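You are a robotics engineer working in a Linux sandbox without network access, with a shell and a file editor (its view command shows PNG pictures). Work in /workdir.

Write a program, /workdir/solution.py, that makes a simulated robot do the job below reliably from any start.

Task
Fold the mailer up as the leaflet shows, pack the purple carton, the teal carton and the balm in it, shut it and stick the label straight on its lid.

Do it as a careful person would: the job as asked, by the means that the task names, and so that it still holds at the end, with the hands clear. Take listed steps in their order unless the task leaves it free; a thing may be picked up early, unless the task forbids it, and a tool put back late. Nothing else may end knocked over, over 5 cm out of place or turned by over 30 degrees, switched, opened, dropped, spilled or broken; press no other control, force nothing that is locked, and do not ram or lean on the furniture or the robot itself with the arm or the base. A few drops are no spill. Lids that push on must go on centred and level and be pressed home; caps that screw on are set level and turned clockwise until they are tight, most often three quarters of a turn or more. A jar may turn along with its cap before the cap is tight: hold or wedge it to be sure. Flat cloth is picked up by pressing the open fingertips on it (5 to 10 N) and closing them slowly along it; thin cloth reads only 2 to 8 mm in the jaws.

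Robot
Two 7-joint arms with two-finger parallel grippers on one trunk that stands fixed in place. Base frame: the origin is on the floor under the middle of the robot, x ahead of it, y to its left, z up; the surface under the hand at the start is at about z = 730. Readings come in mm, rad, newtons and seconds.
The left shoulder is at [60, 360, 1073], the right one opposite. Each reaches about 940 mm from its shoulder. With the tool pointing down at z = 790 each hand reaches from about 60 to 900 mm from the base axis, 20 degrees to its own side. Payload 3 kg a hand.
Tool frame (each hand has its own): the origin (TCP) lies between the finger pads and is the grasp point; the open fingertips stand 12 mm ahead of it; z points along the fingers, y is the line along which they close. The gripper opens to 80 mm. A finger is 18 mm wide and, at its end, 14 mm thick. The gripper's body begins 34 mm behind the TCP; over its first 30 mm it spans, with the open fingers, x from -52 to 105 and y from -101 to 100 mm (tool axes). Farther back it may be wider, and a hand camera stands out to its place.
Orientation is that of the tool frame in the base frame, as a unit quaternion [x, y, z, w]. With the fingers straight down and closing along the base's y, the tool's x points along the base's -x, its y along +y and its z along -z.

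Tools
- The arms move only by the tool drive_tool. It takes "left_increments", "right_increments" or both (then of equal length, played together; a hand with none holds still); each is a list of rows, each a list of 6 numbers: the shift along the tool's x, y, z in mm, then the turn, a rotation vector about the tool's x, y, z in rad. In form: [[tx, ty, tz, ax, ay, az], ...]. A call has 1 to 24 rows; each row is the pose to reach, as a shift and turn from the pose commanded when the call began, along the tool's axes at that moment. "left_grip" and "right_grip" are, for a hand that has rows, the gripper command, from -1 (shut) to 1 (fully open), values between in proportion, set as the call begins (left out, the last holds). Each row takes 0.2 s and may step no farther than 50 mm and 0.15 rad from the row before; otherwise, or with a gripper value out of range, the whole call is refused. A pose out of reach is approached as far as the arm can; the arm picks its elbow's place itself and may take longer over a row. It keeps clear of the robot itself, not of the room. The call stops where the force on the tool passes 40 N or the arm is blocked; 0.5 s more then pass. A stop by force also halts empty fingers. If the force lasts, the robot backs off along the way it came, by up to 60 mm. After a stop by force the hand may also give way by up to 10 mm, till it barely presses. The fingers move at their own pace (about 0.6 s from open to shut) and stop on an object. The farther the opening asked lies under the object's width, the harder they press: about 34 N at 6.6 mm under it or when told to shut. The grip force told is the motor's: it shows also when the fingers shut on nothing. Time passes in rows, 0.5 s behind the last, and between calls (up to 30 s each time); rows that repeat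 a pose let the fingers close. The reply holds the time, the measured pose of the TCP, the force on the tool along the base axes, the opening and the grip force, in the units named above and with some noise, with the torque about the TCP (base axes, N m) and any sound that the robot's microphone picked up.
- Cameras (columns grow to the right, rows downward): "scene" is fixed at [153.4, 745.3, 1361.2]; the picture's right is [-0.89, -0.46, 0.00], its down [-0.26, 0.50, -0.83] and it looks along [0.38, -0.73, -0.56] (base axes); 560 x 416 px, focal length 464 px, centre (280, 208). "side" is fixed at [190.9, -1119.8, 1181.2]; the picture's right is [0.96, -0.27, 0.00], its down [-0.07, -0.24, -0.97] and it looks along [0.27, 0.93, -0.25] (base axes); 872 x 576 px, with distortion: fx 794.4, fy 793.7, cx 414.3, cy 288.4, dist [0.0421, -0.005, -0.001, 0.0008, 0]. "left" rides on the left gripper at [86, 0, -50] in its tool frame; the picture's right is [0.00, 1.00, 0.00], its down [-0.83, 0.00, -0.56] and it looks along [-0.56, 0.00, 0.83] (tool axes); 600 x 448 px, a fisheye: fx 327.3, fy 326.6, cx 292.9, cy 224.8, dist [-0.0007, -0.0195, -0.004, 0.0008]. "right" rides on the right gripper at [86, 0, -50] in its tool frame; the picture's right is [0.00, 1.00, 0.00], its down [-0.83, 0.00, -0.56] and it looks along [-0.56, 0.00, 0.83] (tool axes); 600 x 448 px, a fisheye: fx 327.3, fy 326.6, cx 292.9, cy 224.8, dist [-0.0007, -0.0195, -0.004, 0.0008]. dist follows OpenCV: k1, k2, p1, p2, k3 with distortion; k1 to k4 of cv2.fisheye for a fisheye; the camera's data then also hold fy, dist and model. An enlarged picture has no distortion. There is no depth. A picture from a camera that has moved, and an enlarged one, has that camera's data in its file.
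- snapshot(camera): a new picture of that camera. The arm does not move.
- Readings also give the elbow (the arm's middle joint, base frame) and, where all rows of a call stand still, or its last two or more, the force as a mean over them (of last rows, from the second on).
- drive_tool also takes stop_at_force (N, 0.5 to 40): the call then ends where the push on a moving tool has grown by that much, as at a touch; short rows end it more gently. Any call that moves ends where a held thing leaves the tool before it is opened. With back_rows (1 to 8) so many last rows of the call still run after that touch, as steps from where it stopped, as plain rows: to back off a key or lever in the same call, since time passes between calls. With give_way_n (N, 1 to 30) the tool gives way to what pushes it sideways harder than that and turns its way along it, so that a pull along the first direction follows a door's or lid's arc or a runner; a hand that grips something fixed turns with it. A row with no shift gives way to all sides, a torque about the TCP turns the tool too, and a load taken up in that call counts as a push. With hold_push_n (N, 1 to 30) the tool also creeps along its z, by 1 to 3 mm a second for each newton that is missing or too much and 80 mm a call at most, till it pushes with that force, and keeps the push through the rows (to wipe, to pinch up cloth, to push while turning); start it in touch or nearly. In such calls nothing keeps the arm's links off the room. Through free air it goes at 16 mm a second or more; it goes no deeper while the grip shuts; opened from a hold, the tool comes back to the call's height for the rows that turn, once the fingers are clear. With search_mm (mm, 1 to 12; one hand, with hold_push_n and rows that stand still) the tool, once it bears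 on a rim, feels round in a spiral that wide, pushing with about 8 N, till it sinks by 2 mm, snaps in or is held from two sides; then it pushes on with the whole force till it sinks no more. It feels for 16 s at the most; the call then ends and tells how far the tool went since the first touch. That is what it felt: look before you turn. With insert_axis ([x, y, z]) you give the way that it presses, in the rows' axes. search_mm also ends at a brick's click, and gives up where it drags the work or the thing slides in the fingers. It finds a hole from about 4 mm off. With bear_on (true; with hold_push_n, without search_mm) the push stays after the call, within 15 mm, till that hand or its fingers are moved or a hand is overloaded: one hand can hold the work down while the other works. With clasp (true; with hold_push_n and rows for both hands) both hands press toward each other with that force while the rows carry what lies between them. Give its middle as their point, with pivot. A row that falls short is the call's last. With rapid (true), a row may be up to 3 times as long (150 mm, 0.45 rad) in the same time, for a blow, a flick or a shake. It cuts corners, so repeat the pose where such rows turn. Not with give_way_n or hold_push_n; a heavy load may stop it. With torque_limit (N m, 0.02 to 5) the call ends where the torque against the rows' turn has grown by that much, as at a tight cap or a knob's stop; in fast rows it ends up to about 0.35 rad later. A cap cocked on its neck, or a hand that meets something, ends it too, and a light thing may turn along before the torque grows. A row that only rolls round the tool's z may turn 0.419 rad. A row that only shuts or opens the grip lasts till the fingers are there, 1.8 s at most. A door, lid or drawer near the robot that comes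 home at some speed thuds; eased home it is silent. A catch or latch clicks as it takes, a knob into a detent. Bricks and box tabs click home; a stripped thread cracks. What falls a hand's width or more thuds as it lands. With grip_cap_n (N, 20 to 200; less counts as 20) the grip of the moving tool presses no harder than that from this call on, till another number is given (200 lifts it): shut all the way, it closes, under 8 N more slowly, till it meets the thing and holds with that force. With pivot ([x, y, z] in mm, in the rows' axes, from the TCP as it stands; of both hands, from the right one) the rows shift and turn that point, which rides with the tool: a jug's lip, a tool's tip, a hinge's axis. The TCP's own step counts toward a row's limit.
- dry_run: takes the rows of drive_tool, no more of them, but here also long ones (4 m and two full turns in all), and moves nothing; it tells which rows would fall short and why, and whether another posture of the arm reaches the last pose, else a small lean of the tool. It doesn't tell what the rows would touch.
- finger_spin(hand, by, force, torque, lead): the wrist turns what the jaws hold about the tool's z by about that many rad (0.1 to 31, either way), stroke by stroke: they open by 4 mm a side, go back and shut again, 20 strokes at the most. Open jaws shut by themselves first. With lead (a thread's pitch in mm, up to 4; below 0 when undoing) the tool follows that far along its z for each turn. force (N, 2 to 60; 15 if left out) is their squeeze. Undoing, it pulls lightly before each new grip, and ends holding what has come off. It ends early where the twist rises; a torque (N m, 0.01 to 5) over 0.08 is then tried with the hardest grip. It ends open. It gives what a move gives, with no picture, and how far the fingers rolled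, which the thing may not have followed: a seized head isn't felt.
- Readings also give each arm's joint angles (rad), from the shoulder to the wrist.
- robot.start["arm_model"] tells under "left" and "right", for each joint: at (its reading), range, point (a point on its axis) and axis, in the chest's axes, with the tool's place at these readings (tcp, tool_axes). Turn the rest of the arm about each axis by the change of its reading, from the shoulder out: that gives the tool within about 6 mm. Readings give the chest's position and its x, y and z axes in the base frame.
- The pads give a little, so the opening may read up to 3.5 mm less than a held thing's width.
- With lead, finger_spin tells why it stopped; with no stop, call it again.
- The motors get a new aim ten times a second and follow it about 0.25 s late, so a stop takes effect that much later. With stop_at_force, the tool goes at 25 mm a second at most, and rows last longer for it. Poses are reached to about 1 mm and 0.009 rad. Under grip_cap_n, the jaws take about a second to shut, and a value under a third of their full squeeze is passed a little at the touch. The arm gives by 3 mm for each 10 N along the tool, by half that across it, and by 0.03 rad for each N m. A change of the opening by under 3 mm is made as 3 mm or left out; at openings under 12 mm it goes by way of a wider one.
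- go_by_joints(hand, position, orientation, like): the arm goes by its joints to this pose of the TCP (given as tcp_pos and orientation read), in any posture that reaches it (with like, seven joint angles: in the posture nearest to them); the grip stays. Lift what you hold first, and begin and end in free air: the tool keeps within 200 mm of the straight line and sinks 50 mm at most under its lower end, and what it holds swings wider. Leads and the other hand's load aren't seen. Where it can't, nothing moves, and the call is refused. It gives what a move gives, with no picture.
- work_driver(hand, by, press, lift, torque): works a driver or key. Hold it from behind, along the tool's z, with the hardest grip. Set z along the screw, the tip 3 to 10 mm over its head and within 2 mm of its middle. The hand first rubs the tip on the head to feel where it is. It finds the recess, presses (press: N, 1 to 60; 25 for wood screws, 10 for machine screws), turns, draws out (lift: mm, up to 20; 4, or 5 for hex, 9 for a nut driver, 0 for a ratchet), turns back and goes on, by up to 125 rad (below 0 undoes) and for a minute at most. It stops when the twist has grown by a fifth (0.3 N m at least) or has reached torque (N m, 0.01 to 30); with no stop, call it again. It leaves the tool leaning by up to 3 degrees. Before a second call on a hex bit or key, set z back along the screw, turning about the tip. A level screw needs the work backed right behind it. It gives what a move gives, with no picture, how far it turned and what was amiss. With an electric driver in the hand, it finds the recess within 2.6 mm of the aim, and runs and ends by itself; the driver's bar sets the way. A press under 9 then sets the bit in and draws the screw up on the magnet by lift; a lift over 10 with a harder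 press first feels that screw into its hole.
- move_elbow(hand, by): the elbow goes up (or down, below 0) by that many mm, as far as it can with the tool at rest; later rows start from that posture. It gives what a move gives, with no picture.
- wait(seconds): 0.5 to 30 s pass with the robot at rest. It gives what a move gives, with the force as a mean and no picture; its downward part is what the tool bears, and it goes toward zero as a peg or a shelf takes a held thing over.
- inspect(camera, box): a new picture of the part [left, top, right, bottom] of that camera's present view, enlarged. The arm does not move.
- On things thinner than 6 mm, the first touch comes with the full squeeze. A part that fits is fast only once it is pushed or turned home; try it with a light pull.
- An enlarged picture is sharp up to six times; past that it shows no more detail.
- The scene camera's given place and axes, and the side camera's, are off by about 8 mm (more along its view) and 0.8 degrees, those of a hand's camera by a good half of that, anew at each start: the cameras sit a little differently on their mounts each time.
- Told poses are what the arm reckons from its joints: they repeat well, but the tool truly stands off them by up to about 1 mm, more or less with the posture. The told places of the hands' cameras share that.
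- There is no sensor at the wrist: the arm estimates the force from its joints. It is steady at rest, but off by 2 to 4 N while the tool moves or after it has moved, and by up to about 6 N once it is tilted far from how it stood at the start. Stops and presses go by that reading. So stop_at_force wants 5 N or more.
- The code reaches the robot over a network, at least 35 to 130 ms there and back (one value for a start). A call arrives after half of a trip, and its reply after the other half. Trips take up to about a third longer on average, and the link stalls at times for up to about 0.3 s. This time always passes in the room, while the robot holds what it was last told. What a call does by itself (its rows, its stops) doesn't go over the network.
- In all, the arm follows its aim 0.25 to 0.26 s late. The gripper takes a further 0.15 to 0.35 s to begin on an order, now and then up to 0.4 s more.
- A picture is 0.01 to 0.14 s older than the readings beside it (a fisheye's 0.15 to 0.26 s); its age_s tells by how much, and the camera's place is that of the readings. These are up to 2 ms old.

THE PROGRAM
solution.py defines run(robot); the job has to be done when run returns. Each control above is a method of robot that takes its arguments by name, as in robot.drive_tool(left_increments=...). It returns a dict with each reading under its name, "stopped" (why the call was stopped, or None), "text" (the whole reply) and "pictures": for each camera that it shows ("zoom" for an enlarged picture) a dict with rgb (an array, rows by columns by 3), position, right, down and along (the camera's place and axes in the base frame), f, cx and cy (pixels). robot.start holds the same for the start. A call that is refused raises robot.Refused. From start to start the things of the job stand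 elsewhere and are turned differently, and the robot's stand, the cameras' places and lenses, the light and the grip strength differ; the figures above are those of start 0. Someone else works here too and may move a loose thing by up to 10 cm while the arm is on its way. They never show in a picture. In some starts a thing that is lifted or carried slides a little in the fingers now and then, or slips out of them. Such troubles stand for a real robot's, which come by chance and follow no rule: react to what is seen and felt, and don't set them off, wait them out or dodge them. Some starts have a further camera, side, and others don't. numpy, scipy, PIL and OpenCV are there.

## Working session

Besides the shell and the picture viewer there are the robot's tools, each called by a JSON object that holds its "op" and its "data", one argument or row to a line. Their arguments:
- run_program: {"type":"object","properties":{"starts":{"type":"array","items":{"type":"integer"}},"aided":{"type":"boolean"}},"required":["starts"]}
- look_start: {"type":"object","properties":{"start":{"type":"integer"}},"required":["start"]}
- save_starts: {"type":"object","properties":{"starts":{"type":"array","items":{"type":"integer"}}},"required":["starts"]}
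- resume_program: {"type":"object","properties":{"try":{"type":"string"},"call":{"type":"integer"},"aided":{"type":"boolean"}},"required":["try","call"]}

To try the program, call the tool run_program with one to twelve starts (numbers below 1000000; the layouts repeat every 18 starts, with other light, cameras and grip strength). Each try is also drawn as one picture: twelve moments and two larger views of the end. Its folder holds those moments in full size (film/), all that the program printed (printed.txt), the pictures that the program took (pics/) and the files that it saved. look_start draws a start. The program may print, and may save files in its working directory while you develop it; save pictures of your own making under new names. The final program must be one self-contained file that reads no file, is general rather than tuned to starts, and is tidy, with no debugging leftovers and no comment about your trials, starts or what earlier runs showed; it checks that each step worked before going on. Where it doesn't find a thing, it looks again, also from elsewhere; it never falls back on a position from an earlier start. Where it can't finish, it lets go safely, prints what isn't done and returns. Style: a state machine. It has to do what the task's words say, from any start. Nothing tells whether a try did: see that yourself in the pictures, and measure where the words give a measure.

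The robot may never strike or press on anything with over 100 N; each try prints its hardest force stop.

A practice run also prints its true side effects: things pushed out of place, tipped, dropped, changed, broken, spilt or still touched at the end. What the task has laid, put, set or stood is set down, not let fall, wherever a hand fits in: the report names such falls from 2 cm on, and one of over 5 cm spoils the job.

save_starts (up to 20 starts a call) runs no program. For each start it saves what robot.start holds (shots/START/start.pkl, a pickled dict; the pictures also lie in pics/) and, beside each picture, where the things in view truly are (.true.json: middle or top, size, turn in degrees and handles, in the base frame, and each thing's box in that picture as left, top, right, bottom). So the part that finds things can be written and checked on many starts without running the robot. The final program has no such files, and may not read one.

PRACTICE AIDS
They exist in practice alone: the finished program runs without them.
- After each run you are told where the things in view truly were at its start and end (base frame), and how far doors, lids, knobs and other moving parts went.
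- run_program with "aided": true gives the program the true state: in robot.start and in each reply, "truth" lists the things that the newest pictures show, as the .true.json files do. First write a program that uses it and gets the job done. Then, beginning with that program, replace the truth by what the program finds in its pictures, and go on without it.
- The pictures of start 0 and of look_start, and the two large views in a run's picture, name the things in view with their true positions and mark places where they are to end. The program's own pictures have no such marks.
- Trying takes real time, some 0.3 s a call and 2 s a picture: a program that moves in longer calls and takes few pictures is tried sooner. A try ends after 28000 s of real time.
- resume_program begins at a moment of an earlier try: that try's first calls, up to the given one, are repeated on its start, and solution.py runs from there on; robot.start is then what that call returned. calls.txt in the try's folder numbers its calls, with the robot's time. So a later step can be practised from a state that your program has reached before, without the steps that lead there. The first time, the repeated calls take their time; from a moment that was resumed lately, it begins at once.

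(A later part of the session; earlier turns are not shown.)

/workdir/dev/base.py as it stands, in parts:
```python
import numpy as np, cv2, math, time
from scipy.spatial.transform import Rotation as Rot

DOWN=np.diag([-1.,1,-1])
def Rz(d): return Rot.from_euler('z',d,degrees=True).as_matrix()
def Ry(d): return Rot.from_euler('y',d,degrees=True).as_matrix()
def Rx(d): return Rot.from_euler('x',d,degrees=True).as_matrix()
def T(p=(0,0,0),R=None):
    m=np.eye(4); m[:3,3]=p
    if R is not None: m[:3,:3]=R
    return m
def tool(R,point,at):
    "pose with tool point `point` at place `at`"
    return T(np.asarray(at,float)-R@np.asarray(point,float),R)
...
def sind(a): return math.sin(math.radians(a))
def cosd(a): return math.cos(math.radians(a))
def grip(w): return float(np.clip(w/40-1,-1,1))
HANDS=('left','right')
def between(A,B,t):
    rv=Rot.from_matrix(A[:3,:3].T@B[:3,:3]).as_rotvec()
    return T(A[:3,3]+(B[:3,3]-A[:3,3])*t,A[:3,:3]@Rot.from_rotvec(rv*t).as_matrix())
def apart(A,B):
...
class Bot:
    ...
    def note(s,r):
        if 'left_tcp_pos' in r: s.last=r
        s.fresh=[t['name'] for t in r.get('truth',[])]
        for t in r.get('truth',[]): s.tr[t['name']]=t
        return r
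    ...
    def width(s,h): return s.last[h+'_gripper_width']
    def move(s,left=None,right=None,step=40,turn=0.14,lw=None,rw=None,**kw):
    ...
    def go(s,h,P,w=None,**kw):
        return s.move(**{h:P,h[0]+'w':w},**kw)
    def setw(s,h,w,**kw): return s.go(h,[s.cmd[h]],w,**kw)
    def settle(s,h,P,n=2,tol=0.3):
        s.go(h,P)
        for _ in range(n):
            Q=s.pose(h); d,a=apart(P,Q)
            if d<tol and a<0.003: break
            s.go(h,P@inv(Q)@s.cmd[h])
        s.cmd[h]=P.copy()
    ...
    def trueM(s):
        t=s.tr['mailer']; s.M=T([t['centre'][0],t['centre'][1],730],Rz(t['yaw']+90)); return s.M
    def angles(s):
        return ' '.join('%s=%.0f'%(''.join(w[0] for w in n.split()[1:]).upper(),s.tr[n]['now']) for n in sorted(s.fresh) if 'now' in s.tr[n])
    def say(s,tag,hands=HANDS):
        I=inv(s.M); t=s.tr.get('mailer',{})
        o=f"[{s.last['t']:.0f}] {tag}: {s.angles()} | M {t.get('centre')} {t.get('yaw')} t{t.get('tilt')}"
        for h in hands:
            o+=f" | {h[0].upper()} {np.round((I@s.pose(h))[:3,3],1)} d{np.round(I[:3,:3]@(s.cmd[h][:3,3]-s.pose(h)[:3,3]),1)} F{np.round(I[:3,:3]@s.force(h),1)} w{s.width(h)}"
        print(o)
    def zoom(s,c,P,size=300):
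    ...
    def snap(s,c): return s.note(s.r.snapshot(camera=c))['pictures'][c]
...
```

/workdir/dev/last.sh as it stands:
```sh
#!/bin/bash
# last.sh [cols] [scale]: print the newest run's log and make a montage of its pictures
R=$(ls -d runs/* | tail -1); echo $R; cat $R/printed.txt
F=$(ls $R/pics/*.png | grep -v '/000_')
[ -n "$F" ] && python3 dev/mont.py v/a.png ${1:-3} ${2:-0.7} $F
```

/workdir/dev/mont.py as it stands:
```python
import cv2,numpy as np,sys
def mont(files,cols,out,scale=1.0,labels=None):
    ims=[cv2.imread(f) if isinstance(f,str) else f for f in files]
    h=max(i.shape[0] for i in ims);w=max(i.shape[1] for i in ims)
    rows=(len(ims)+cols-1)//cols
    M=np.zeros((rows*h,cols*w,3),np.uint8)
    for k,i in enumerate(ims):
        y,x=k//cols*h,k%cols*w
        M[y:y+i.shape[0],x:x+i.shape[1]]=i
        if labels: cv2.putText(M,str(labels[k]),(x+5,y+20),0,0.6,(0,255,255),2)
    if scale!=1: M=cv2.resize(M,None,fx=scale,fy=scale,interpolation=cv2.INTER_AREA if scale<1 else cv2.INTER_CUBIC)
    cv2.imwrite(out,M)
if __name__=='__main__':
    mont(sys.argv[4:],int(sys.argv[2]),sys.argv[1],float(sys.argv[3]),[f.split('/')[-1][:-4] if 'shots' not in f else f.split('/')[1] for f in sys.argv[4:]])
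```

```bash
cd /workdir; dev/last.sh
```

```text
runs/006_start0
[6] hold: BW=0 FW=0 LFE=0 LOW=0 RBE=0 RFE=0 RIW=-0 RLW=0 ROW=0 RWT=-0 | M [529.0, 148.0, 731.0] -106.0 t0 | L [-92.6  59.2  75. ] d[ 0.7  0.8 -0.2] F[-0.2  0.5  2.8] w80.1 | R [ 40.9 -64.   18.1] d[ -0.7  -0.4 -11.3] F[-7.5 -6.9 23.4] w0.0
[8] above: BW=0 FW=0 LFE=0 LOW=0 LWT=-0 RBE=0 RFE=0 RIW=-0 ROW=0 RWT=-0 | M [530.0, 148.0, 731.0] -106.0 t0 | L [-92.1  60.6  23.3] d[ 0.1 -0.6 -0.5] F[-2.   0.1  2.5] w80.1 | R [ 41.  -64.   18.1] d[ -0.7  -0.5 -11.3] F[-7.6 -7.1 24. ] w0.0
[9] down: BW=0 FW=0 LFE=0 LOW=0 LWT=-0 RBE=0 RFE=0 RIW=-0 ROW=0 RWT=-0 | M [530.0, 148.0, 731.0] -106.0 t0 | L [-92.1  60.6  16. ] d[ 0.1 -0.6 -0.9] F[-2.1 -0.3  5.7] w80.1 | R [ 41.  -64.   18.1] d[ -0.7  -0.5 -11.3] F[-7.2 -5.8 22.9] w0.0
[10] u-125.0: BW=0 FW=0 LFE=0 LOW=0 LWT=-0 RBE=0 RFE=0 RIW=-0 ROW=0 RWT=-0 | M [530.0, 148.0, 731.0] -106.0 t0 | L [-85.9  60.7  15.9] d[ 0.  -0.7 -0.8] F[-0.9  0.8  3.2] w79.8 | R [ 41.  -63.9  18.1] d[ -0.7  -0.5 -11.3] F[-7.4 -6.6 23.8] w0.0
[11] u-124.0: BW=0 FW=0 LFE=0 LOW=0 LWT=-0 RBE=0 RFE=0 RIW=-0 ROW=0 RWT=-0 | M [530.0, 148.0, 731.0] -106.0 t0 | L [-84.9  60.5  15.5] d[-0.1 -0.5 -0.4] F[-2.4  1.5  3. ] w80.1 | R [ 41.  -63.9  18.1] d[ -0.7  -0.5 -11.3] F[-7.1 -6.4 23.3] w0.0
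[12] u-123.0: BW=0 FW=-0 LFE=0 LOW=0 LWT=-0 RBE=0 RFE=0 RIW=-0 ROW=0 RWT=-0 | M [530.0, 148.0, 731.0] -106.0 t0 | L [-84.6  60.3  15.5] d[ 0.7 -0.3 -0.4] F[-3.5  1.8  3.2] w80.1 | R [ 41.1 -63.8  18.1] d[ -0.8  -0.6 -11.3] F[-7.2 -6.5 23.5] w0.0
[13] u-122.5: BW=0 FW=-0 LFE=0 LOW=0 LWT=-0 RBE=0 RFE=0 RIW=-0 ROW=0 RWT=-0 | M [530.0, 148.0, 731.0] -106.0 t0 | L [-84.6  60.3  15.5] d[ 1.2 -0.3 -0.4] F[-3.5  1.8  3.4] w80.1 | R [ 41.1 -63.8  18.1] d[ -0.8  -0.6 -11.3] F[-7.1 -6.4 23.6] w0.0
[14] a2: BW=0 FW=1 LFE=0 LOW=0 LWT=0 RBE=0 RFE=0 RIW=-0 ROW=0 RWT=-0 | M [530.0, 148.0, 731.0] -106.0 t0 | L [-84.   60.9  16.7] d[ 0.6 -0.9  0.5] F[-4.   2.6  0.8] w80.1 | R [ 41.4 -63.8  18.1] d[ -1.1  -0.7 -11.3] F[-6.8 -6.5 23.6] w0.0
[14] a4: BW=0 FW=1 LFE=0 LOW=0 LWT=0 RBE=0 RFE=0 RIW=-0 ROW=0 RWT=-0 | M [530.0, 148.0, 731.0] -107.0 t0 | L [-83.4  60.7  19.5] d[ 0.1 -0.7 -0.2] F[-0.5  1.2  0.3] w80.1 | R [ 41.6 -63.4  17.9] d[ -1.3  -1.  -11.1] F[-6.6 -6.3 23.5] w0.0
[16] a6: BW=0 FW=1 LFE=0 LOW=0 LWT=0 RBE=0 RFE=0 RIW=-0 ROW=0 RWT=-0 | M [531.0, 148.0, 731.0] -107.0 t0 | L [-82.9  60.6  21.7] d[-0.2 -0.6 -0.3] F[-1.1  1.9  1.5] w80.1 | R [ 41.6 -63.3  17.9] d[ -1.3  -1.1 -11.1] F[-6.6 -6.4 23.5] w0.0
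[17] a9: BW=0 FW=1 LFE=0 LOW=0 LWT=0 RBE=0 RFE=0 RIW=-0 ROW=0 RWT=-0 | M [531.0, 148.0, 731.0] -107.0 t0 | L [-82.2  60.6  24.8] d[-0.5 -0.6 -0.2] F[-0.4  0.7  0.7] w80.1 | R [ 41.6 -63.3  17.9] d[ -1.3  -1.1 -11.1] F[-6.1 -5.9 23. ] w0.0
[18] a12: BW=0 FW=1 LFE=0 LOW=0 LWT=0 RBE=0 RFE=0 RIW=-0 ROW=0 RWT=-0 | M [531.0, 148.0, 731.0] -107.0 t0 | L [-82.4  61.1  27.9] d[ 0.3 -1.1 -0.2] F[-0.7  0.7  0.8] w80.1 | R [ 41.6 -63.3  17.9] d[ -1.3  -1.1 -11.1] F[-6.3 -5.7 22.9] w0.0
[19] a16: BW=0 FW=1 LFE=0 LOW=0 LWT=0 RBE=0 RFE=0 RIW=-0 ROW=0 RWT=-0 | M [531.0, 148.0, 731.0] -107.0 t0 | L [-81.2  60.4  32.3] d[ 0.1 -0.4 -0.4] F[-0.9  0.1  0.6] w80.1 | R [ 41.7 -63.3  17.9] d[ -1.4  -1.2 -11.1] F[-6.4 -6.2 23.6] w0.0
[20] a20: BW=0 FW=1 LFE=0 LOW=0 LWT=0 RBE=0 RFE=0 RIW=-0 ROW=0 RWT=-0 | M [531.0, 148.0, 731.0] -107.0 t0 | L [-79.9  61.1  35.9] d[ 0.2 -1.1  0. ] F[-1.2  0.7  0. ] w80.1 | R [ 41.7 -63.3  17.9] d[ -1.4  -1.2 -11.1] F[-6.2 -5.9 23.2] w0.0
[21] a25: BW=0 FW=1 LFE=0 LOW=0 LWT=0 RBE=0 RFE=0 RIW=-0 ROW=0 RWT=-0 | M [531.0, 148.0, 731.0] -107.0 t0 | L [-77.6  60.6  41. ] d[-0.1 -0.6 -0.2] F[-1.5 -0.  -0.1] w80.1 | R [ 41.7 -63.3  17.9] d[ -1.4  -1.2 -11.1] F[-6.1 -5.8 23.3] w0.0
[22] a30: BW=0 FW=1 LFE=0 LOW=-0 LWT=0 RBE=0 RFE=0 RIW=-0 ROW=0 RWT=-0 | M [531.0, 148.0, 731.0] -107.0 t0 | L [-75.4  60.8  45.4] d[ 0.1 -0.8  0.2] F[-0.8  0.4  0.7] w80.1 | R [ 41.7 -63.3  17.9] d[ -1.4  -1.2 -11.1] F[-6.2 -5.5 23. ] w0.0
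[23] release: BW=0 FW=1 LFE=0 LOW=-0 LWT=0 RBE=0 RFE=0 RIW=-0 ROW=0 RWT=-0 | M [531.0, 148.0, 731.0] -107.0 t0 | L [-83.4  61.1  50.6] d[-0.1 -1.1 -0.3] F[-0.3  0.8 -0.2] w80.1 | R [ 41.7 -63.3  17.9] d[ -1.4  -1.2 -11.1] F[-6.1 -5.6 23. ] w0.0
[24] up: BW=0 FW=1 LFE=0 L=-0 RBE=0 RFE=0 RIW=-0 RLW=0 ROW=0 RWT=-0 | M [531.0, 148.0, 731.0] -107.0 t0 | L [-83.8  60.7 130. ] d[ 0.3 -0.7  0.3] F[-0.5 -0.5  1.1] w80.1 | R [ 41.7 -63.2  17.9] d[ -1.5  -1.2 -11.1] F[-5.3 -5.  22. ] w0.0
[35] wait: BW=0 FW=1 LFE=0 L=-0 RBE=0 RFE=-0 RIW=-0 RLW=0 ROW=0 RWT=-0 | M [531.0, 148.0, 731.0] -107.0 t0 | L [-83.4  60.6 130.1] d[-0.1 -0.6  0.2] F[-0.6 -0.4  1.7] w80.1 | R [ 41.8 -63.   17.9] d[ -1.5  -1.4 -11.1] F[-5.7 -5.4 23.1] w0.0
```

View /workdir/v/a.png

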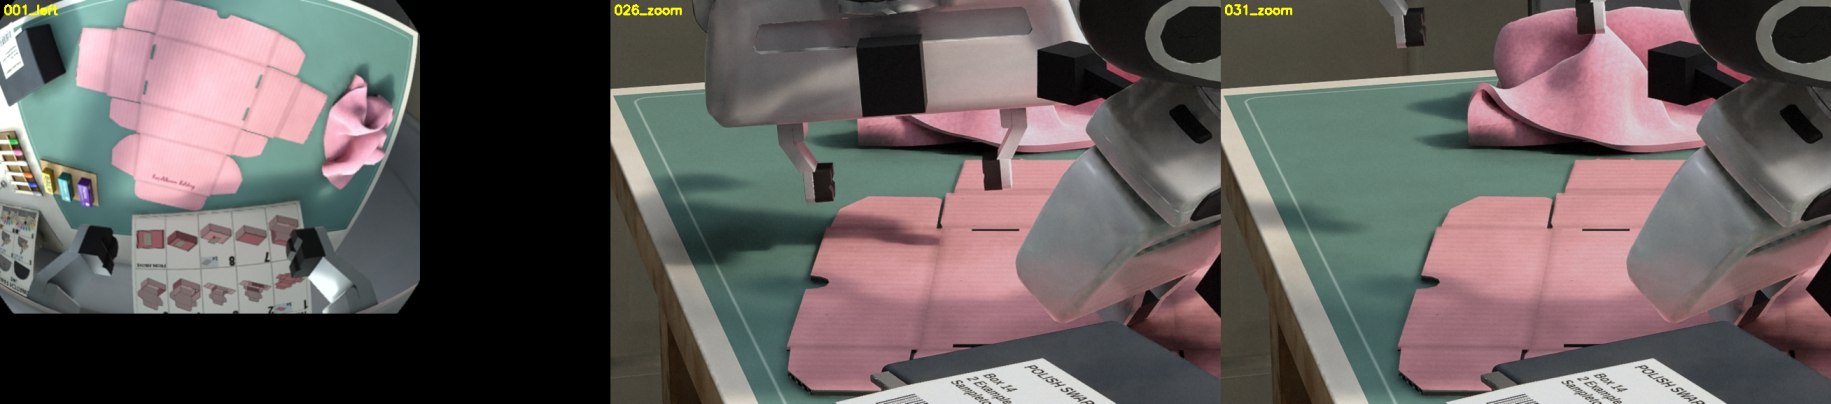

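```bash
cd /workdir; python3 - <<'E'
s=open('dev/base.py').read()
s=s.replace("HANDS=('left','right')","HANDS=('left','right')\ndef print(*a):\n    open('log.txt','a').write(' '.join(str(x) for x in a)+'\\n')")
s=s.replace("""        return ' '.join('%s=%.0f'%(''.join(w[0] for w in n.split()[1:]).upper(),s.tr[n]['now']) for n in sorted(s.fresh) if 'now' in s.tr[n])""",
"""        return ' '.join('%s=%.1f'%(''.join(w[0] for w in n.split()[1:]).upper(),s.tr[n]['now']) for n in sorted(s.fresh) if abs(s.tr[n].get('now',0))>0.3)""")
s=s.replace("""o=f"[{s.last['t']:.0f}] {tag}: {s.angles()} | M {t.get('centre')} {t.get('yaw')} t{t.get('tilt')}\"""","""c=(I@np.append(t.get('centre',[0,0,0]),1))[:3]
        o=f"[{s.last['t']:.0f}] {tag}: {s.angles()} | M {c[0]:.0f},{c[1]:.0f},{c[2]:.0f} {t.get('yaw')} t{t.get('tilt')}\"""")
s=s.replace("import numpy as np, cv2, math, time","import numpy as np, cv2, math, time\nnp.set_printoptions(suppress=True,linewidth=200,formatter={'float_kind':lambda x:'%.1f'%x})")
open('dev/base.py','w').write(s)
E
sed -i 's#cat $R/printed.txt#cat $R/printed.txt $R/log.txt#' dev/last.sh
cat dev/base.py > solution.py; cat >> solution.py <<'E'
def run(robot):
    b=Bot(robot); M=b.trueM()
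    b.snap('left')
    Rh=Ry(30)@DOWN
    Rh=Ry(30)@Rz(180)@DOWN
    H=lambda z: M@tool(Rh,[0,0,12],[45,0,z])
    def P(tilt,w,ub,zb,v=30):
        R=Ry(-tilt)@Rz(-90)@DOWN
        return M@tool(R,[0,-w/2,12],[ub,v,zb])
    b.move(left=P(4,80,-200,160,100),right=M@tool(Rz(90)@DOWN,[0,0,0],[45,-150,250]))
    b.go('right',M@tool(Rz(175)@DOWN,[0,0,0],[45,-50,150]))
    b.go('right',H(15))
    b.go('right',H(-3),step=5); b.say('hold')
    h='left'
    b.go(h,P(4,80,-131,30))
    b.settle(h,P(4,80,-131,8)); b.say('above')
    b.go(h,P(4,80,-131,0.3)); b.say('down')
    for u in (-124,-122,-121,-120):
        b.go(h,P(4,80,u,0.3),step=3); b.say('u%.1f'%u)
    def arc(a,pre=4): 
        L=62.5-pre
        return P(4,80,-61.5-L*cosd(a),0.3+62.5*sind(a))
    for a in (2,4,6,9,12,16,20,25,30):
        b.go(h,arc(a),step=2); b.say('a%d'%a,[h])
    b.zoom('side',[-60,35,30],300)
    b.go(h,arc(30,-12),step=5); b.say('release')
    b.go(h,T([0,0,80])@b.cmd[h]); b.say('up')
    b.note(robot.wait(seconds=10)); b.say('wait')
    b.zoom('side',[-60,35,30],300)
E
```

```text
(no output)
```

{"op": "run_program", "data": {
  "starts": [0],
  "aided": true
}}

```text
start 0: the program ran to its end; ended at 41 s after 28 calls; force stops 0; side effects: swap box is still touched; picture: runs/007_start0/film.png
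truly, at the start (base frame, mm): mailer middle [529.0, 147.0, 731.0], turned -106.0 degrees; purple carton middle [774.0, -134.0, 749.0], turned -12.0 degrees; mailer inside top [533.0, 146.0, 733.0], turned -106.0 degrees; teal carton middle [760.0, -189.0, 749.0], turned -15.0 degrees; balm middle [746.0, -244.0, 747.0], turned -18.0 degrees; label middle [410.0, -187.0, 805.0], turned -76.0 degrees; label feeder middle [447.0, -178.0, 767.0], turned -76.0 degrees; swatch stick middle [624.0, -368.0, 748.0], turned 89.0 degrees; swatch stick middle [658.0, -368.0, 748.0], turned 90.0 degrees; mailer front wall middle [440.0, 173.0, 731.0], turned to 0.0 degrees (shut 90.0, open 0.0); swatch stick middle [691.0, -368.0, 748.0], turned 91.0 degrees; mailer back wall middle [618.0, 121.0, 731.0], turned to -0.0 degrees (shut 90.0, open 0.0); mailer left outer wall middle [565.0, 272.0, 731.0], turned to 0.0 degrees (shut 90.0, open 0.0); mailer right outer wall middle [492.0, 23.0, 731.0], turned to 0.0 degrees (shut 90.0, open 0.0); mailer left front ear middle [475.0, 291.0, 731.0], turned to -0.0 degrees (shut 90.0, open 0.0); mailer right front ear middle [406.0, 56.0, 731.0], turned to -0.0 degrees (shut 90.0, open 0.0)
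truly, at the end (base frame, mm): mailer middle [533.0, 148.0, 732.0], turned -107.0 degrees; purple carton middle [774.0, -134.0, 749.0], turned -12.0 degrees; mailer inside top [537.0, 147.0, 733.0], turned -107.0 degrees; teal carton middle [760.0, -189.0, 749.0], turned -15.0 degrees; balm middle [746.0, -244.0, 747.0], turned -18.0 degrees; label middle [410.0, -187.0, 805.0], turned -76.0 degrees; mailer back wall middle [622.0, 121.0, 731.0], turned to 0.0 degrees (shut 90.0, open 0.0); mailer front wall middle [444.0, 174.0, 732.0], turned to 0.0 degrees (shut 90.0, open 0.0); mailer left back ear middle [656.0, 239.0, 732.0], turned to 0.0 degrees (shut 90.0, open 0.0); mailer right back ear middle [586.0, 4.0, 732.0], turned to 0.0 degrees (shut 90.0, open 0.0); mailer lid middle [710.0, 95.0, 732.0], turned to 0.0 degrees (shut 90.0, open 0.0); mailer left outer wall middle [570.0, 272.0, 732.0], turned to 0.3 degrees (shut 90.0, open 0.0); mailer right outer wall middle [496.0, 23.0, 732.0], turned to 0.4 degrees (shut 90.0, open 0.0); mailer left front ear middle [480.0, 291.0, 732.0], turned to 0.9 degrees (shut 90.0, open 0.0); mailer left wall top middle [580.0, 306.0, 732.0], turned to -0.0 degrees (shut 90.0, open 0.0); mailer right wall top middle [486.0, -10.0, 732.0], turned to -0.0 degrees (shut 90.0, open 0.0)
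truly, parts that move: mailer front wall turns from 90 (shut) to 0 (open) degrees: 0 at the start, 0 to 10.2 on the way, 0 at the end; mailer back wall turns from 90 (shut) to 0 (open) degrees: -0 at the start, -0 to 5.8 on the way, 0 at the end; mailer left outer wall turns from 90 (shut) to 0 (open) degrees: 0 at the start, 0 to 1.1 on the way, 0.3 at the end; mailer right outer wall turns from 90 (shut) to 0 (open) degrees: 0 at the start, 0 to 1.1 on the way, 0.4 at the end; mailer left front ear turns from 90 (shut) to 0 (open) degrees: -0 at the start, -0 to 0.9 on the way, 0.9 at the end; mailer right front ear turns from 90 (shut) to 0 (open) degrees: -0 at the start, -0 to 0.9 on the way, 0.9 at the end; mailer left wall top turns from 90 (shut) to 0 (open) degrees: 0 at the start, 0 to 0 on the way, -0 at the end; mailer right wall top turns from 90 (shut) to 0 (open) degrees: 0 at the start, 0 to 0 on the way, -0 at the end
```

```bash
cd /workdir; dev/last.sh
```

```text
runs/007_start0
[9] hold:  | M -0,1,2 -106.0 t0 | L [-161.3 99.1 175.2] d[0.3 0.9 -0.4] F[-1.6 -0.8 1.8] w80.1 | R [51.3 0.9 17.9] d[-0.3 -0.9 -10.5] F[-6.2 -5.9 23.4] w79.8
[13] above:  | M 1,1,2 -106.0 t0 | L [-92.2 30.3 23.2] d[0.3 -0.3 -0.4] F[0.0 1.4 1.7] w80.1 | R [51.5 1.4 17.9] d[-0.5 -1.4 -10.5] F[-5.3 -4.2 22.2] w79.8
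[14] down:  | M 1,1,2 -106.0 t0 | L [-92.0 30.5 15.9] d[0.0 -0.5 -0.8] F[0.6 0.5 0.8] w80.1 | R [51.5 1.4 17.9] d[-0.5 -1.4 -10.5] F[-5.9 -4.4 23.0] w79.8
[15] u-124.0:  | M 1,1,2 -106.0 t0 | L [-85.0 29.6 15.8] d[0.0 0.4 -0.7] F[-0.2 1.2 4.7] w80.1 | R [51.5 1.5 17.9] d[-0.5 -1.5 -10.5] F[-5.5 -4.4 22.4] w79.8
[16] u-122.0:  | M 1,1,2 -106.0 t0 | L [-84.7 29.7 15.7] d[1.7 0.3 -0.6] F[-4.0 0.0 5.0] w80.1 | R [51.5 1.5 17.9] d[-0.5 -1.5 -10.5] F[-5.1 -4.3 22.3] w79.8
[17] u-121.0:  | M 1,1,2 -106.0 t0 | L [-84.5 29.7 15.6] d[2.5 0.3 -0.5] F[-5.6 1.9 3.7] w80.1 | R [51.6 1.5 17.9] d[-0.6 -1.5 -10.5] F[-5.1 -4.2 22.1] w79.8
[18] u-120.0:  | M 2,2,1 -106.0 t0 | L [-84.0 30.1 15.5] d[3.0 -0.1 -0.4] F[-5.8 1.3 3.8] w80.1 | R [52.6 1.8 18.1] d[-1.6 -1.8 -10.7] F[-5.0 -3.5 21.9] w79.8
[18] a2: FW=1.0 | M 2,2,1 -106.0 t0 | L [-83.5 30.1 16.8] d[2.6 -0.1 0.4] F[-5.3 1.9 2.2] w80.1
[19] a4: FW=2.2 | M 2,2,2 -106.0 t0 | L [-83.3 30.0 18.1] d[2.5 -0.0 1.3] F[-4.6 2.0 0.3] w80.1
[20] a6: FW=4.0 | M 2,2,2 -106.0 t0 | L [-83.3 30.3 20.9] d[2.7 -0.3 0.7] F[-4.4 1.3 -0.2] w80.1
[21] a9: BW=0.9 FW=4.5 | M 2,2,3 -107.0 t1 | L [-82.8 30.9 23.8] d[2.6 -0.9 1.0] F[-4.7 1.6 -0.6] w80.1
[22] a12: BW=1.7 FW=5.2 | M 3,2,3 -107.0 t2 | L [-82.0 30.6 26.7] d[2.3 -0.6 1.4] F[-6.2 2.2 0.2] w80.1
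[24] a16: BW=2.7 FW=5.9 LOW=0.5 ROW=0.5 | M 3,2,4 -107.0 t3 | L [-81.3 30.6 31.1] d[2.6 -0.6 1.2] F[-6.4 2.2 -1.2] w80.1
[25] a20: BW=3.9 FW=6.8 LOW=0.7 ROW=0.7 | M 3,2,6 -106.0 t4 | L [-80.7 30.5 35.8] d[3.3 -0.5 0.6] F[-7.8 3.1 -0.4] w80.1
[26] a25: BW=4.8 FW=8.3 LOW=0.9 ROW=0.9 | M 4,2,7 -107.0 t5 | L [-79.5 30.5 40.2] d[4.0 -0.5 1.3] F[-9.7 1.9 0.5] w80.1
[27] a30: BW=5.7 FW=10.2 LOW=1.1 ROW=1.1 | M 5,2,8 -107.0 t6 | L [-77.7 30.8 44.8] d[4.6 -0.8 1.5] F[-12.1 2.9 1.4] w80.1
[28] release: LFE=0.9 RFE=0.9 ROW=0.4 | M 4,2,2 -107.0 t0 | L [-87.0 29.8 47.2] d[0.0 0.2 -0.9] F[-1.5 2.3 1.4] w80.1 | R [55.1 2.2 18.1] d[-4.1 -2.2 -10.7] F[0.4 0.3 19.9] w79.8
[30] up: LFE=0.9 ROW=0.4 | M 4,2,2 -107.0 t0 | L [-85.6 29.3 126.8] d[-1.3 0.7 -0.5] F[-0.2 1.1 0.5] w80.1 | R [55.1 2.2 18.1] d[-4.1 -2.2 -10.7] F[-0.2 0.3 20.4] w79.8
[40] wait: LFE=0.9 ROW=0.4 | M 4,2,2 -107.0 t0 | L [-85.8 29.4 126.7] d[-1.1 0.6 -0.4] F[-0.6 1.2 0.5] w80.1 | R [55.0 2.3 18.1] d[-4.0 -2.3 -10.7] F[0.2 0.4 19.6] w79.8
```

View /workdir/v/a.png

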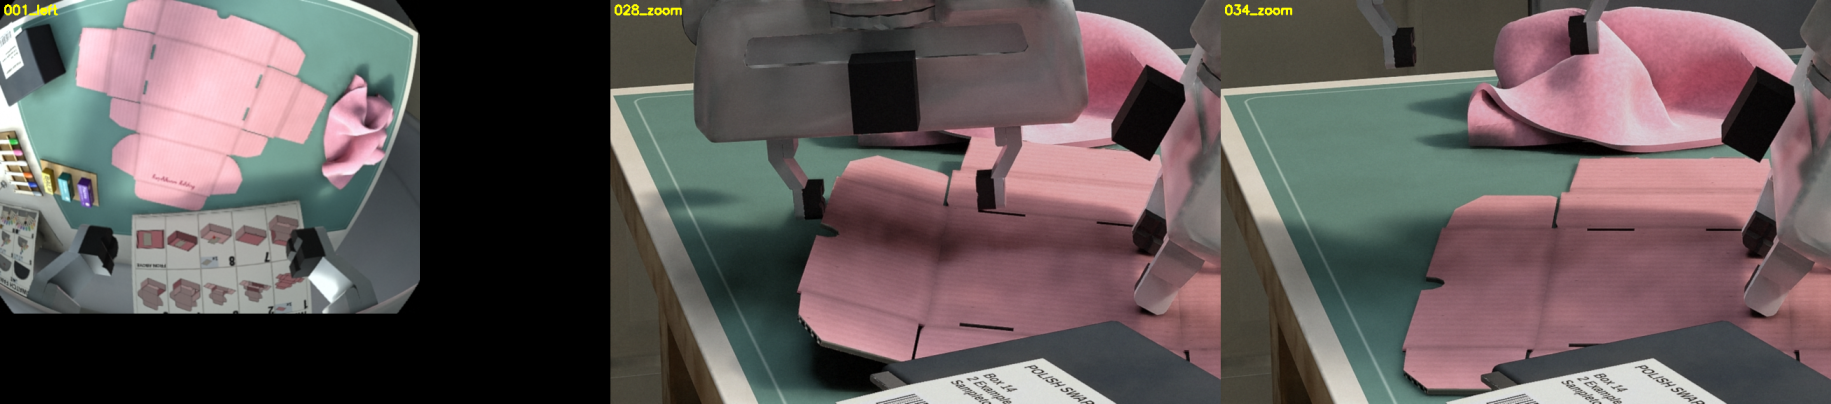

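```bash
cd /workdir; cat dev/base.py > solution.py; cat >> solution.py <<'E'
def run(robot):
    b=Bot(robot); M=b.trueM()
    b.snap('left')
    Rh=Rx(25)@Rz(90)@DOWN
    H=lambda z: M@tool(Rh,[9,0,12],[5,-50,z])
    def P(tilt,w,ub,zb,v=25,pitch=20):
        R=Ry(-tilt)@Rx(-pitch)@Rz(-90)@DOWN
        return M@tool(R,[9,-w/2,12],[ub,v+9,zb])
    b.move(left=P(4,80,-131,60),right=H(60))
    b.go('right',H(10))
    b.go('right',H(-7),step=5); b.say('hold')
    h='left'
    b.settle(h,P(4,80,-131,8)); b.say('above')
    b.go(h,P(4,80,-131,0.0)); b.say('down')
    b.go(h,P(4,80,-120,0.0),step=3); b.say('u')
    def arc(a,pre=4.5): 
        L=62.5-pre
        return P(4,80,-61.5-L*cosd(a),0.0+62.5*sind(a))
    for a in (3,6,10,15,20,25,30,40,50):
        b.go(h,arc(a),step=2); b.say('a%d'%a,[h])
    b.zoom('side',[-60,35,30],300)
    b.go(h,T(M[:3,:3]@[-45,0,-5])@b.cmd[h],step=5); b.say('release')
    b.go(h,T([0,0,80])@b.cmd[h]); b.say('up')
    b.note(robot.wait(seconds=10)); b.say('wait')
    b.note(robot.wait(seconds=30)); b.say('wait')
    b.zoom('side',[-60,35,30],300)
E
```

```text
(no output)
```

{"op": "run_program", "data": {
  "starts": [0],
  "aided": true
}}

```text
start 0: the program ran to its end; ended at 67 s after 24 calls; force stops 0; side effects: swap box is still touched; picture: runs/008_start0/film.png
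truly, at the start (base frame, mm): mailer middle [529.0, 147.0, 731.0], turned -106.0 degrees; purple carton middle [774.0, -134.0, 749.0], turned -12.0 degrees; mailer inside top [533.0, 146.0, 733.0], turned -106.0 degrees; teal carton middle [760.0, -189.0, 749.0], turned -15.0 degrees; balm middle [746.0, -244.0, 747.0], turned -18.0 degrees; label middle [410.0, -187.0, 805.0], turned -76.0 degrees; label feeder middle [447.0, -178.0, 767.0], turned -76.0 degrees; swatch stick middle [624.0, -368.0, 748.0], turned 89.0 degrees; swatch stick middle [658.0, -368.0, 748.0], turned 90.0 degrees; mailer front wall middle [440.0, 173.0, 731.0], turned to 0.0 degrees (shut 90.0, open 0.0); swatch stick middle [691.0, -368.0, 748.0], turned 91.0 degrees; mailer back wall middle [618.0, 121.0, 731.0], turned to -0.0 degrees (shut 90.0, open 0.0); mailer left outer wall middle [565.0, 272.0, 731.0], turned to 0.0 degrees (shut 90.0, open 0.0); mailer right outer wall middle [492.0, 23.0, 731.0], turned to 0.0 degrees (shut 90.0, open 0.0); mailer left front ear middle [475.0, 291.0, 731.0], turned to -0.0 degrees (shut 90.0, open 0.0); mailer right front ear middle [406.0, 56.0, 731.0], turned to -0.0 degrees (shut 90.0, open 0.0)
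truly, at the end (base frame, mm): mailer middle [532.0, 147.0, 731.0], turned -107.0 degrees; purple carton middle [774.0, -134.0, 749.0], turned -12.0 degrees; mailer inside top [536.0, 146.0, 733.0], turned -107.0 degrees; teal carton middle [760.0, -189.0, 749.0], turned -15.0 degrees; balm middle [746.0, -244.0, 747.0], turned -18.0 degrees; label middle [410.0, -187.0, 805.0], turned -76.0 degrees; mailer right outer wall middle [495.0, 23.0, 732.0], turned to 0.0 degrees (shut 90.0, open 0.0); mailer back wall middle [622.0, 120.0, 731.0], turned to 0.0 degrees (shut 90.0, open 0.0); mailer front wall middle [444.0, 174.0, 732.0], turned to 0.0 degrees (shut 90.0, open 0.0); mailer right back ear middle [585.0, 4.0, 732.0], turned to 0.0 degrees (shut 90.0, open 0.0); mailer right wall top middle [484.0, -10.0, 732.0], turned to -0.0 degrees (shut 90.0, open 0.0); mailer right front ear middle [409.0, 57.0, 732.0], turned to 0.0 degrees (shut 90.0, open 0.0); mailer right inner wall middle [474.0, -43.0, 732.0], turned to -0.0 degrees (shut 90.0, open 0.0); mailer left front ear middle [480.0, 291.0, 732.0], turned to 0.0 degrees (shut 90.0, open 0.0); mailer left outer wall middle [570.0, 272.0, 732.0], turned to 0.0 degrees (shut 90.0, open 0.0); mailer lid middle [709.0, 94.0, 731.0], turned to -0.0 degrees (shut 90.0, open 0.0)
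truly, parts that move: mailer front wall turns from 90 (shut) to 0 (open) degrees: 0 at the start, 0 to 8 on the way, 0 at the end; mailer back wall turns from 90 (shut) to 0 (open) degrees: -0 at the start, -0 to -0 on the way, 0 at the end; mailer left outer wall turns from 90 (shut) to 0 (open) degrees: 0 at the start, 0 to 0 on the way, 0 at the end; mailer right outer wall turns from 90 (shut) to 0 (open) degrees: 0 at the start, 0 to 0 on the way, 0 at the end; mailer left front ear turns from 90 (shut) to 0 (open) degrees: -0 at the start, -0 to -0 on the way, 0 at the end; mailer right front ear turns from 90 (shut) to 0 (open) degrees: -0 at the start, -0 to -0 on the way, 0 at the end; mailer right back ear turns from 90 (shut) to 0 (open) degrees: 0 at the start, 0 to 0 on the way, 0 at the end; mailer right wall top turns from 90 (shut) to 0 (open) degrees: 0 at the start, 0 to 0 on the way, -0 at the end
```

```bash
cd /workdir; dev/last.sh
```

```text
runs/008_start0
[6] hold:  | M -0,1,1 -106.0 t0 | L [-92.7 28.7 77.2] d[0.6 1.0 -0.1] F[-1.9 0.7 1.2] w80.1 | R [5.0 -46.6 17.8] d[-0.0 -0.3 -10.1] F[-4.7 -7.6 21.6] w80.1
[8] above:  | M -0,1,1 -106.0 t0 | L [-91.7 30.0 25.5] d[-0.4 -0.3 -0.4] F[-2.5 -0.4 1.0] w80.1 | R [5.1 -46.5 17.8] d[-0.1 -0.4 -10.1] F[-4.2 -7.0 21.4] w80.1
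[9] down:  | M -0,1,1 -106.0 t0 | L [-92.3 30.1 17.9] d[0.2 -0.5 -0.8] F[-2.3 1.7 1.3] w80.1 | R [5.1 -46.5 17.8] d[-0.1 -0.4 -10.1] F[-4.6 -7.1 21.4] w80.1
[10] u:  | M 1,1,1 -106.0 t0 | L [-84.2 30.0 16.9] d[3.1 -0.4 0.2] F[-11.2 1.9 4.3] w80.1 | R [5.8 -46.2 17.8] d[-0.8 -0.7 -10.1] F[-2.5 -2.9 17.2] w80.1
[11] a3: FW=1.2 | M 3,1,1 -107.0 t0 | L [-82.3 30.7 18.9] d[1.8 -1.0 1.5] F[-7.3 3.2 -0.6] w80.1
[12] a6: FW=4.7 | M 3,1,1 -107.0 t0 | L [-81.9 30.9 22.8] d[1.6 -1.3 0.8] F[-6.5 2.8 -1.7] w80.1
[14] a10: FW=8.0 | M 3,1,1 -107.0 t0 | L [-81.6 30.8 26.6] d[1.8 -1.2 1.4] F[-8.4 4.6 -0.7] w80.1
[15] a15:  | M 3,1,1 -107.0 t0 | L [-77.2 29.5 33.5] d[-1.4 0.2 -0.2] F[-0.8 1.7 0.0] w80.1
[16] a20:  | M 3,1,1 -107.0 t0 | L [-76.3 29.5 38.1] d[-0.8 0.1 0.4] F[-1.9 2.4 0.7] w80.1
[17] a25:  | M 3,1,1 -107.0 t0 | L [-74.9 29.9 43.5] d[-0.2 -0.3 0.0] F[-1.8 1.2 -0.1] w80.1
[18] a30:  | M 3,1,1 -107.0 t0 | L [-71.6 29.6 48.6] d[-1.2 0.0 -0.2] F[-2.3 1.0 -0.4] w80.1
[20] a40:  | M 3,1,1 -107.0 t0 | L [-65.9 29.4 57.0] d[-1.1 0.3 0.3] F[-2.9 1.8 -0.9] w80.1
[22] a50:  | M 3,1,1 -107.0 t0 | L [-59.1 29.8 65.0] d[-0.8 -0.1 -0.0] F[-1.9 0.9 -0.6] w80.1
[24] release:  | M 3,1,1 -107.0 t0 | L [-103.6 30.3 59.9] d[-1.3 -0.7 0.1] F[-1.4 0.8 0.3] w80.1 | R [7.4 -46.2 18.0] d[-2.4 -0.7 -10.3] F[-1.6 -3.5 19.3] w79.8
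[26] up:  | M 3,1,1 -107.0 t0 | L [-102.1 29.7 140.4] d[-2.7 -0.0 -0.4] F[-2.1 0.8 0.1] w80.1 | R [7.4 -46.1 18.0] d[-2.4 -0.8 -10.3] F[-1.4 -3.8 19.0] w79.8
[37] wait:  | M 3,1,1 -107.0 t0 | L [-102.4 29.7 140.3] d[-2.5 -0.1 -0.3] F[-2.0 0.9 0.2] w80.1 | R [7.4 -46.1 18.0] d[-2.4 -0.8 -10.3] F[-1.5 -3.4 19.2] w79.8
[67] wait:  | M 3,1,1 -107.0 t0 | L [-102.4 29.7 140.3] d[-2.5 -0.1 -0.3] F[-2.0 0.9 0.2] w80.1 | R [7.4 -45.9 18.0] d[-2.4 -1.0 -10.3] F[-1.6 -2.8 19.1] w79.8
```

View /workdir/v/a.png

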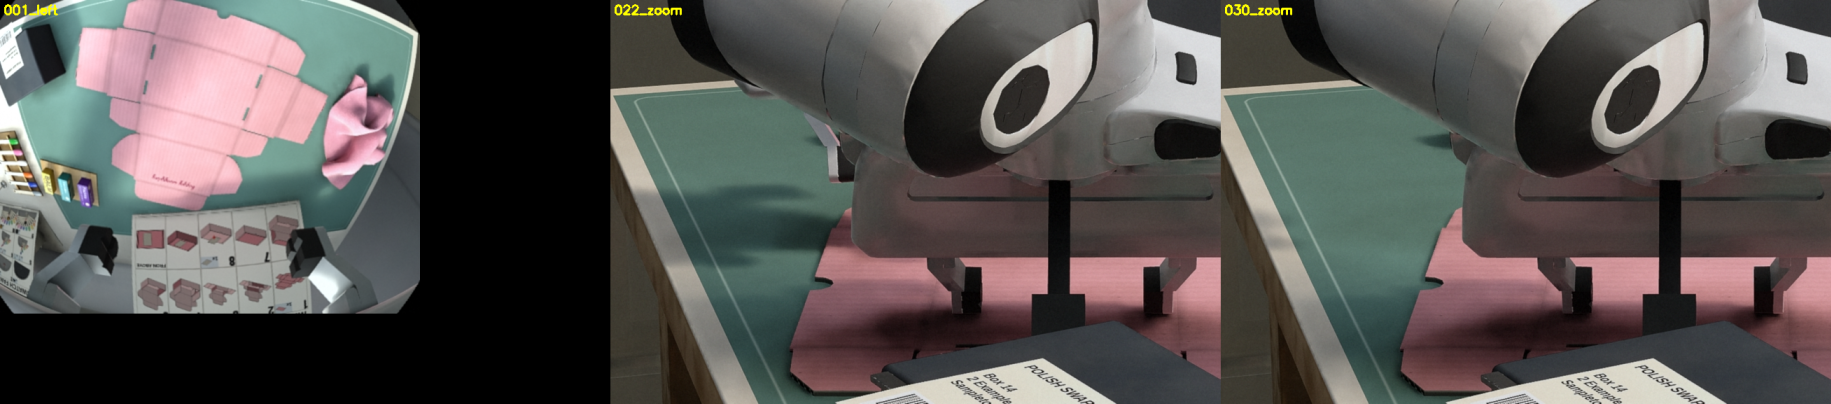

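```bash
cd /workdir; cat dev/base.py > solution.py; cat >> solution.py <<'E'
def run(robot):
    b=Bot(robot); M=b.trueM()
    b.snap('left')
    h='left'
    def P(tilt,w,ua,za,v=35):
        R=Ry(-tilt)@Rz(-90)@DOWN
        return M@tool(R,[0,w/2+13,12],[ua,v,za])
    ua=-124-3+80+13
    b.go(h,P(1.5,80,ua,60),w=80)
    b.settle(h,P(1.5,80,ua,8)); b.say('above',[h])
    b.go(h,P(1.5,80,ua,-7),step=3); b.say('press',[h])
    b.go(h,[b.cmd[h]]*8,w=0,grip_cap_n=20); b.say('shut',[h]); print(b.last['left_gripper_force'])
    b.zoom('side',[-90,35,20],200)
    w=b.width(h); ua=ua-(80-w)/2
    for t in (-1,-3,-6,-10,-14,-20,-26,-30):
        b.go(h,P(t,w,ua,-7),turn=0.04); b.say('tilt%d'%t,[h])
    b.zoom('side',[-90,35,20],200)
    b.setw(h,80); b.say('open',[h])
    b.go(h,T([0,0,80])@b.cmd[h]); b.say('up',[h])
    b.note(robot.wait(seconds=10)); b.say('wait',[h])
    b.zoom('side',[-90,35,20],200)
E
```

```text
(no output)
```

{"op": "run_program", "data": {
  "starts": [0],
  "aided": true
}}

```text
start 0: the program ran to its end; ended at 31 s after 21 calls; force stops 1, the hardest at 73 N; side effects: none; picture: runs/009_start0/film.png
truly, at the start (base frame, mm): mailer middle [529.0, 147.0, 731.0], turned -106.0 degrees; purple carton middle [774.0, -134.0, 749.0], turned -12.0 degrees; mailer inside top [533.0, 146.0, 733.0], turned -106.0 degrees; teal carton middle [760.0, -189.0, 749.0], turned -15.0 degrees; balm middle [746.0, -244.0, 747.0], turned -18.0 degrees; label middle [410.0, -187.0, 805.0], turned -76.0 degrees; label feeder middle [447.0, -178.0, 767.0], turned -76.0 degrees; swatch stick middle [624.0, -368.0, 748.0], turned 89.0 degrees; swatch stick middle [658.0, -368.0, 748.0], turned 90.0 degrees; mailer front wall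 middle [440.0, 173.0, 731.0], turned to 0.0 degrees (shut 90.0, open 0.0); swatch stick middle [691.0, -368.0, 748.0], turned 91.0 degrees; mailer back wall middle [618.0, 121.0, 731.0], turned to -0.0 degrees (shut 90.0, open 0.0); mailer left outer wall middle [565.0, 272.0, 731.0], turned to 0.0 degrees (shut 90.0, open 0.0); mailer right outer wall middle [492.0, 23.0, 731.0], turned to 0.0 degrees (shut 90.0, open 0.0); mailer left front ear middle [475.0, 291.0, 731.0], turned to -0.0 degrees (shut 90.0, open 0.0); mailer right front ear middle [406.0, 56.0, 731.0], turned to -0.0 degrees (shut 90.0, open 0.0)
truly, at the end (base frame, mm): mailer middle [535.0, 145.0, 732.0], turned -106.0 degrees; purple carton middle [774.0, -134.0, 749.0], turned -12.0 degrees; mailer inside top [538.0, 144.0, 733.0], turned -106.0 degrees; teal carton middle [760.0, -189.0, 749.0], turned -15.0 degrees; balm middle [746.0, -244.0, 747.0], turned -18.0 degrees; label middle [410.0, -187.0, 805.0], turned -76.0 degrees; mailer front wall middle [446.0, 172.0, 732.0], turned to 1.3 degrees (shut 90.0, open 0.0); mailer left front ear middle [481.0, 289.0, 732.0], turned to 0.0 degrees (shut 90.0, open 0.0); mailer left outer wall middle [571.0, 270.0, 732.0], turned to 0.0 degrees (shut 90.0, open 0.0); mailer left wall top middle [581.0, 304.0, 732.0], turned to 0.0 degrees (shut 90.0, open 0.0); mailer right front ear middle [412.0, 54.0, 732.0], turned to 0.0 degrees (shut 90.0, open 0.0); mailer back wall middle [624.0, 119.0, 732.0], turned to -0.0 degrees (shut 90.0, open 0.0); mailer left inner wall middle [591.0, 336.0, 732.0], turned to 0.0 degrees (shut 90.0, open 0.0); mailer right outer wall middle [498.0, 21.0, 732.0], turned to 0.0 degrees (shut 90.0, open 0.0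); mailer left back ear middle [657.0, 237.0, 732.0], turned to 0.0 degrees (shut 90.0, open 0.0); mailer right wall top middle [488.0, -13.0, 732.0], turned to 0.0 degrees (shut 90.0, open 0.0)
truly, parts that move: mailer front wall turns from 90 (shut) to 0 (open) degrees: 0 at the start, 0 to 1.4 on the way, 1.3 at the end; mailer back wall turns from 90 (shut) to 0 (open) degrees: -0 at the start, -0 to -0 on the way, -0 at the end; mailer left outer wall turns from 90 (shut) to 0 (open) degrees: 0 at the start, 0 to 0 on the way, 0 at the end; mailer right outer wall turns from 90 (shut) to 0 (open) degrees: 0 at the start, 0 to 0 on the way, 0 at the end; mailer left front ear turns from 90 (shut) to 0 (open) degrees: -0 at the start, -0 to -0 on the way, 0 at the end; mailer right front ear turns from 90 (shut) to 0 (open) degrees: -0 at the start, -0 to -0 on the way, 0 at the end; mailer left wall top turns from 90 (shut) to 0 (open) degrees: 0 at the start, 0 to 0 on the way, 0 at the end; mailer left inner wall turns from 90 (shut) to 0 (open) degrees: 0 at the start, 0 to 0 on the way, 0 at the end
```

```bash
cd /workdir; dev/last.sh 2 0.7
```

```text
runs/009_start0
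[6] above:  | M 0,0,1 -106.0 t0 | L [-87.4 36.1 18.7] d[0.1 -1.1 -0.1] F[-0.3 1.3 1.3] w80.1
[8] press:  | M 0,0,1 -106.0 t0 | L [-87.1 36.2 13.8] d[-0.2 -1.2 -10.2] F[-6.1 3.5 28.6] w79.8
  stopped: stopped in row 1 (left hand): the force on the tool passed its limit at 73 N (the readings are from after the stop); the commanded pose is now the measured one
[9] shut:  | M 3,-0,2 -106.0 t0 | L [-85.5 35.8 13.9] d[0.0 0.0 0.0] F[-0.8 -0.4 2.5] w73.8
0.2
[10] tilt-1: FW=0.6 | M 3,-0,1 -106.0 t0 | L [-85.0 35.6 14.3] d[-1.8 -0.6 -8.4] F[-5.3 2.8 24.0] w73.6
[10] tilt-3: FW=1.4 | M 3,-0,1 -106.0 t0 | L [-84.7 35.6 15.5] d[-1.6 -0.6 -7.9] F[-4.1 2.8 22.2] w73.6
[11] tilt-6: FW=1.3 | M 3,-0,1 -106.0 t0 | L [-83.9 35.6 17.3] d[-1.6 -0.6 -7.1] F[-4.9 3.5 22.7] w72.8
[12] tilt-10: FW=1.3 | M 3,-0,1 -106.0 t0 | L [-82.4 35.9 20.5] d[-1.8 -0.9 -7.0] F[-4.2 2.0 19.8] w72.8
[13] tilt-14: FW=1.3 | M 3,-0,1 -106.0 t0 | L [-80.8 35.6 23.5] d[-1.8 -0.6 -6.8] F[-2.5 3.7 18.6] w72.8
[14] tilt-20: FW=1.3 | M 3,-0,1 -106.0 t0 | L [-78.2 35.6 28.4] d[-1.7 -0.6 -7.1] F[-2.7 2.6 18.1] w72.3
[16] tilt-26: FW=1.3 | M 3,-0,1 -106.0 t0 | L [-74.7 35.6 32.8] d[-2.0 -0.6 -7.1] F[-4.0 1.6 21.1] w72.0
[17] tilt-30: FW=1.3 | M 3,-0,1 -106.0 t0 | L [-72.1 35.7 35.3] d[-2.2 -0.7 -7.0] F[-2.7 1.5 22.2] w71.8
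[19] open: FW=1.3 | M 6,-0,1 -106.0 t0 | L [-71.2 35.6 38.4] d[-3.2 -0.6 -10.1] F[0.2 0.9 4.2] w79.3
[20] up: FW=1.3 | M 6,-0,2 -106.0 t0 | L [-74.6 35.6 108.1] d[0.3 -0.6 0.2] F[0.6 0.7 -0.8] w79.8
[30] wait: FW=1.3 | M 6,-0,2 -106.0 t0 | L [-74.7 35.5 108.2] d[0.4 -0.5 0.1] F[0.4 0.5 -0.6] w79.8
```

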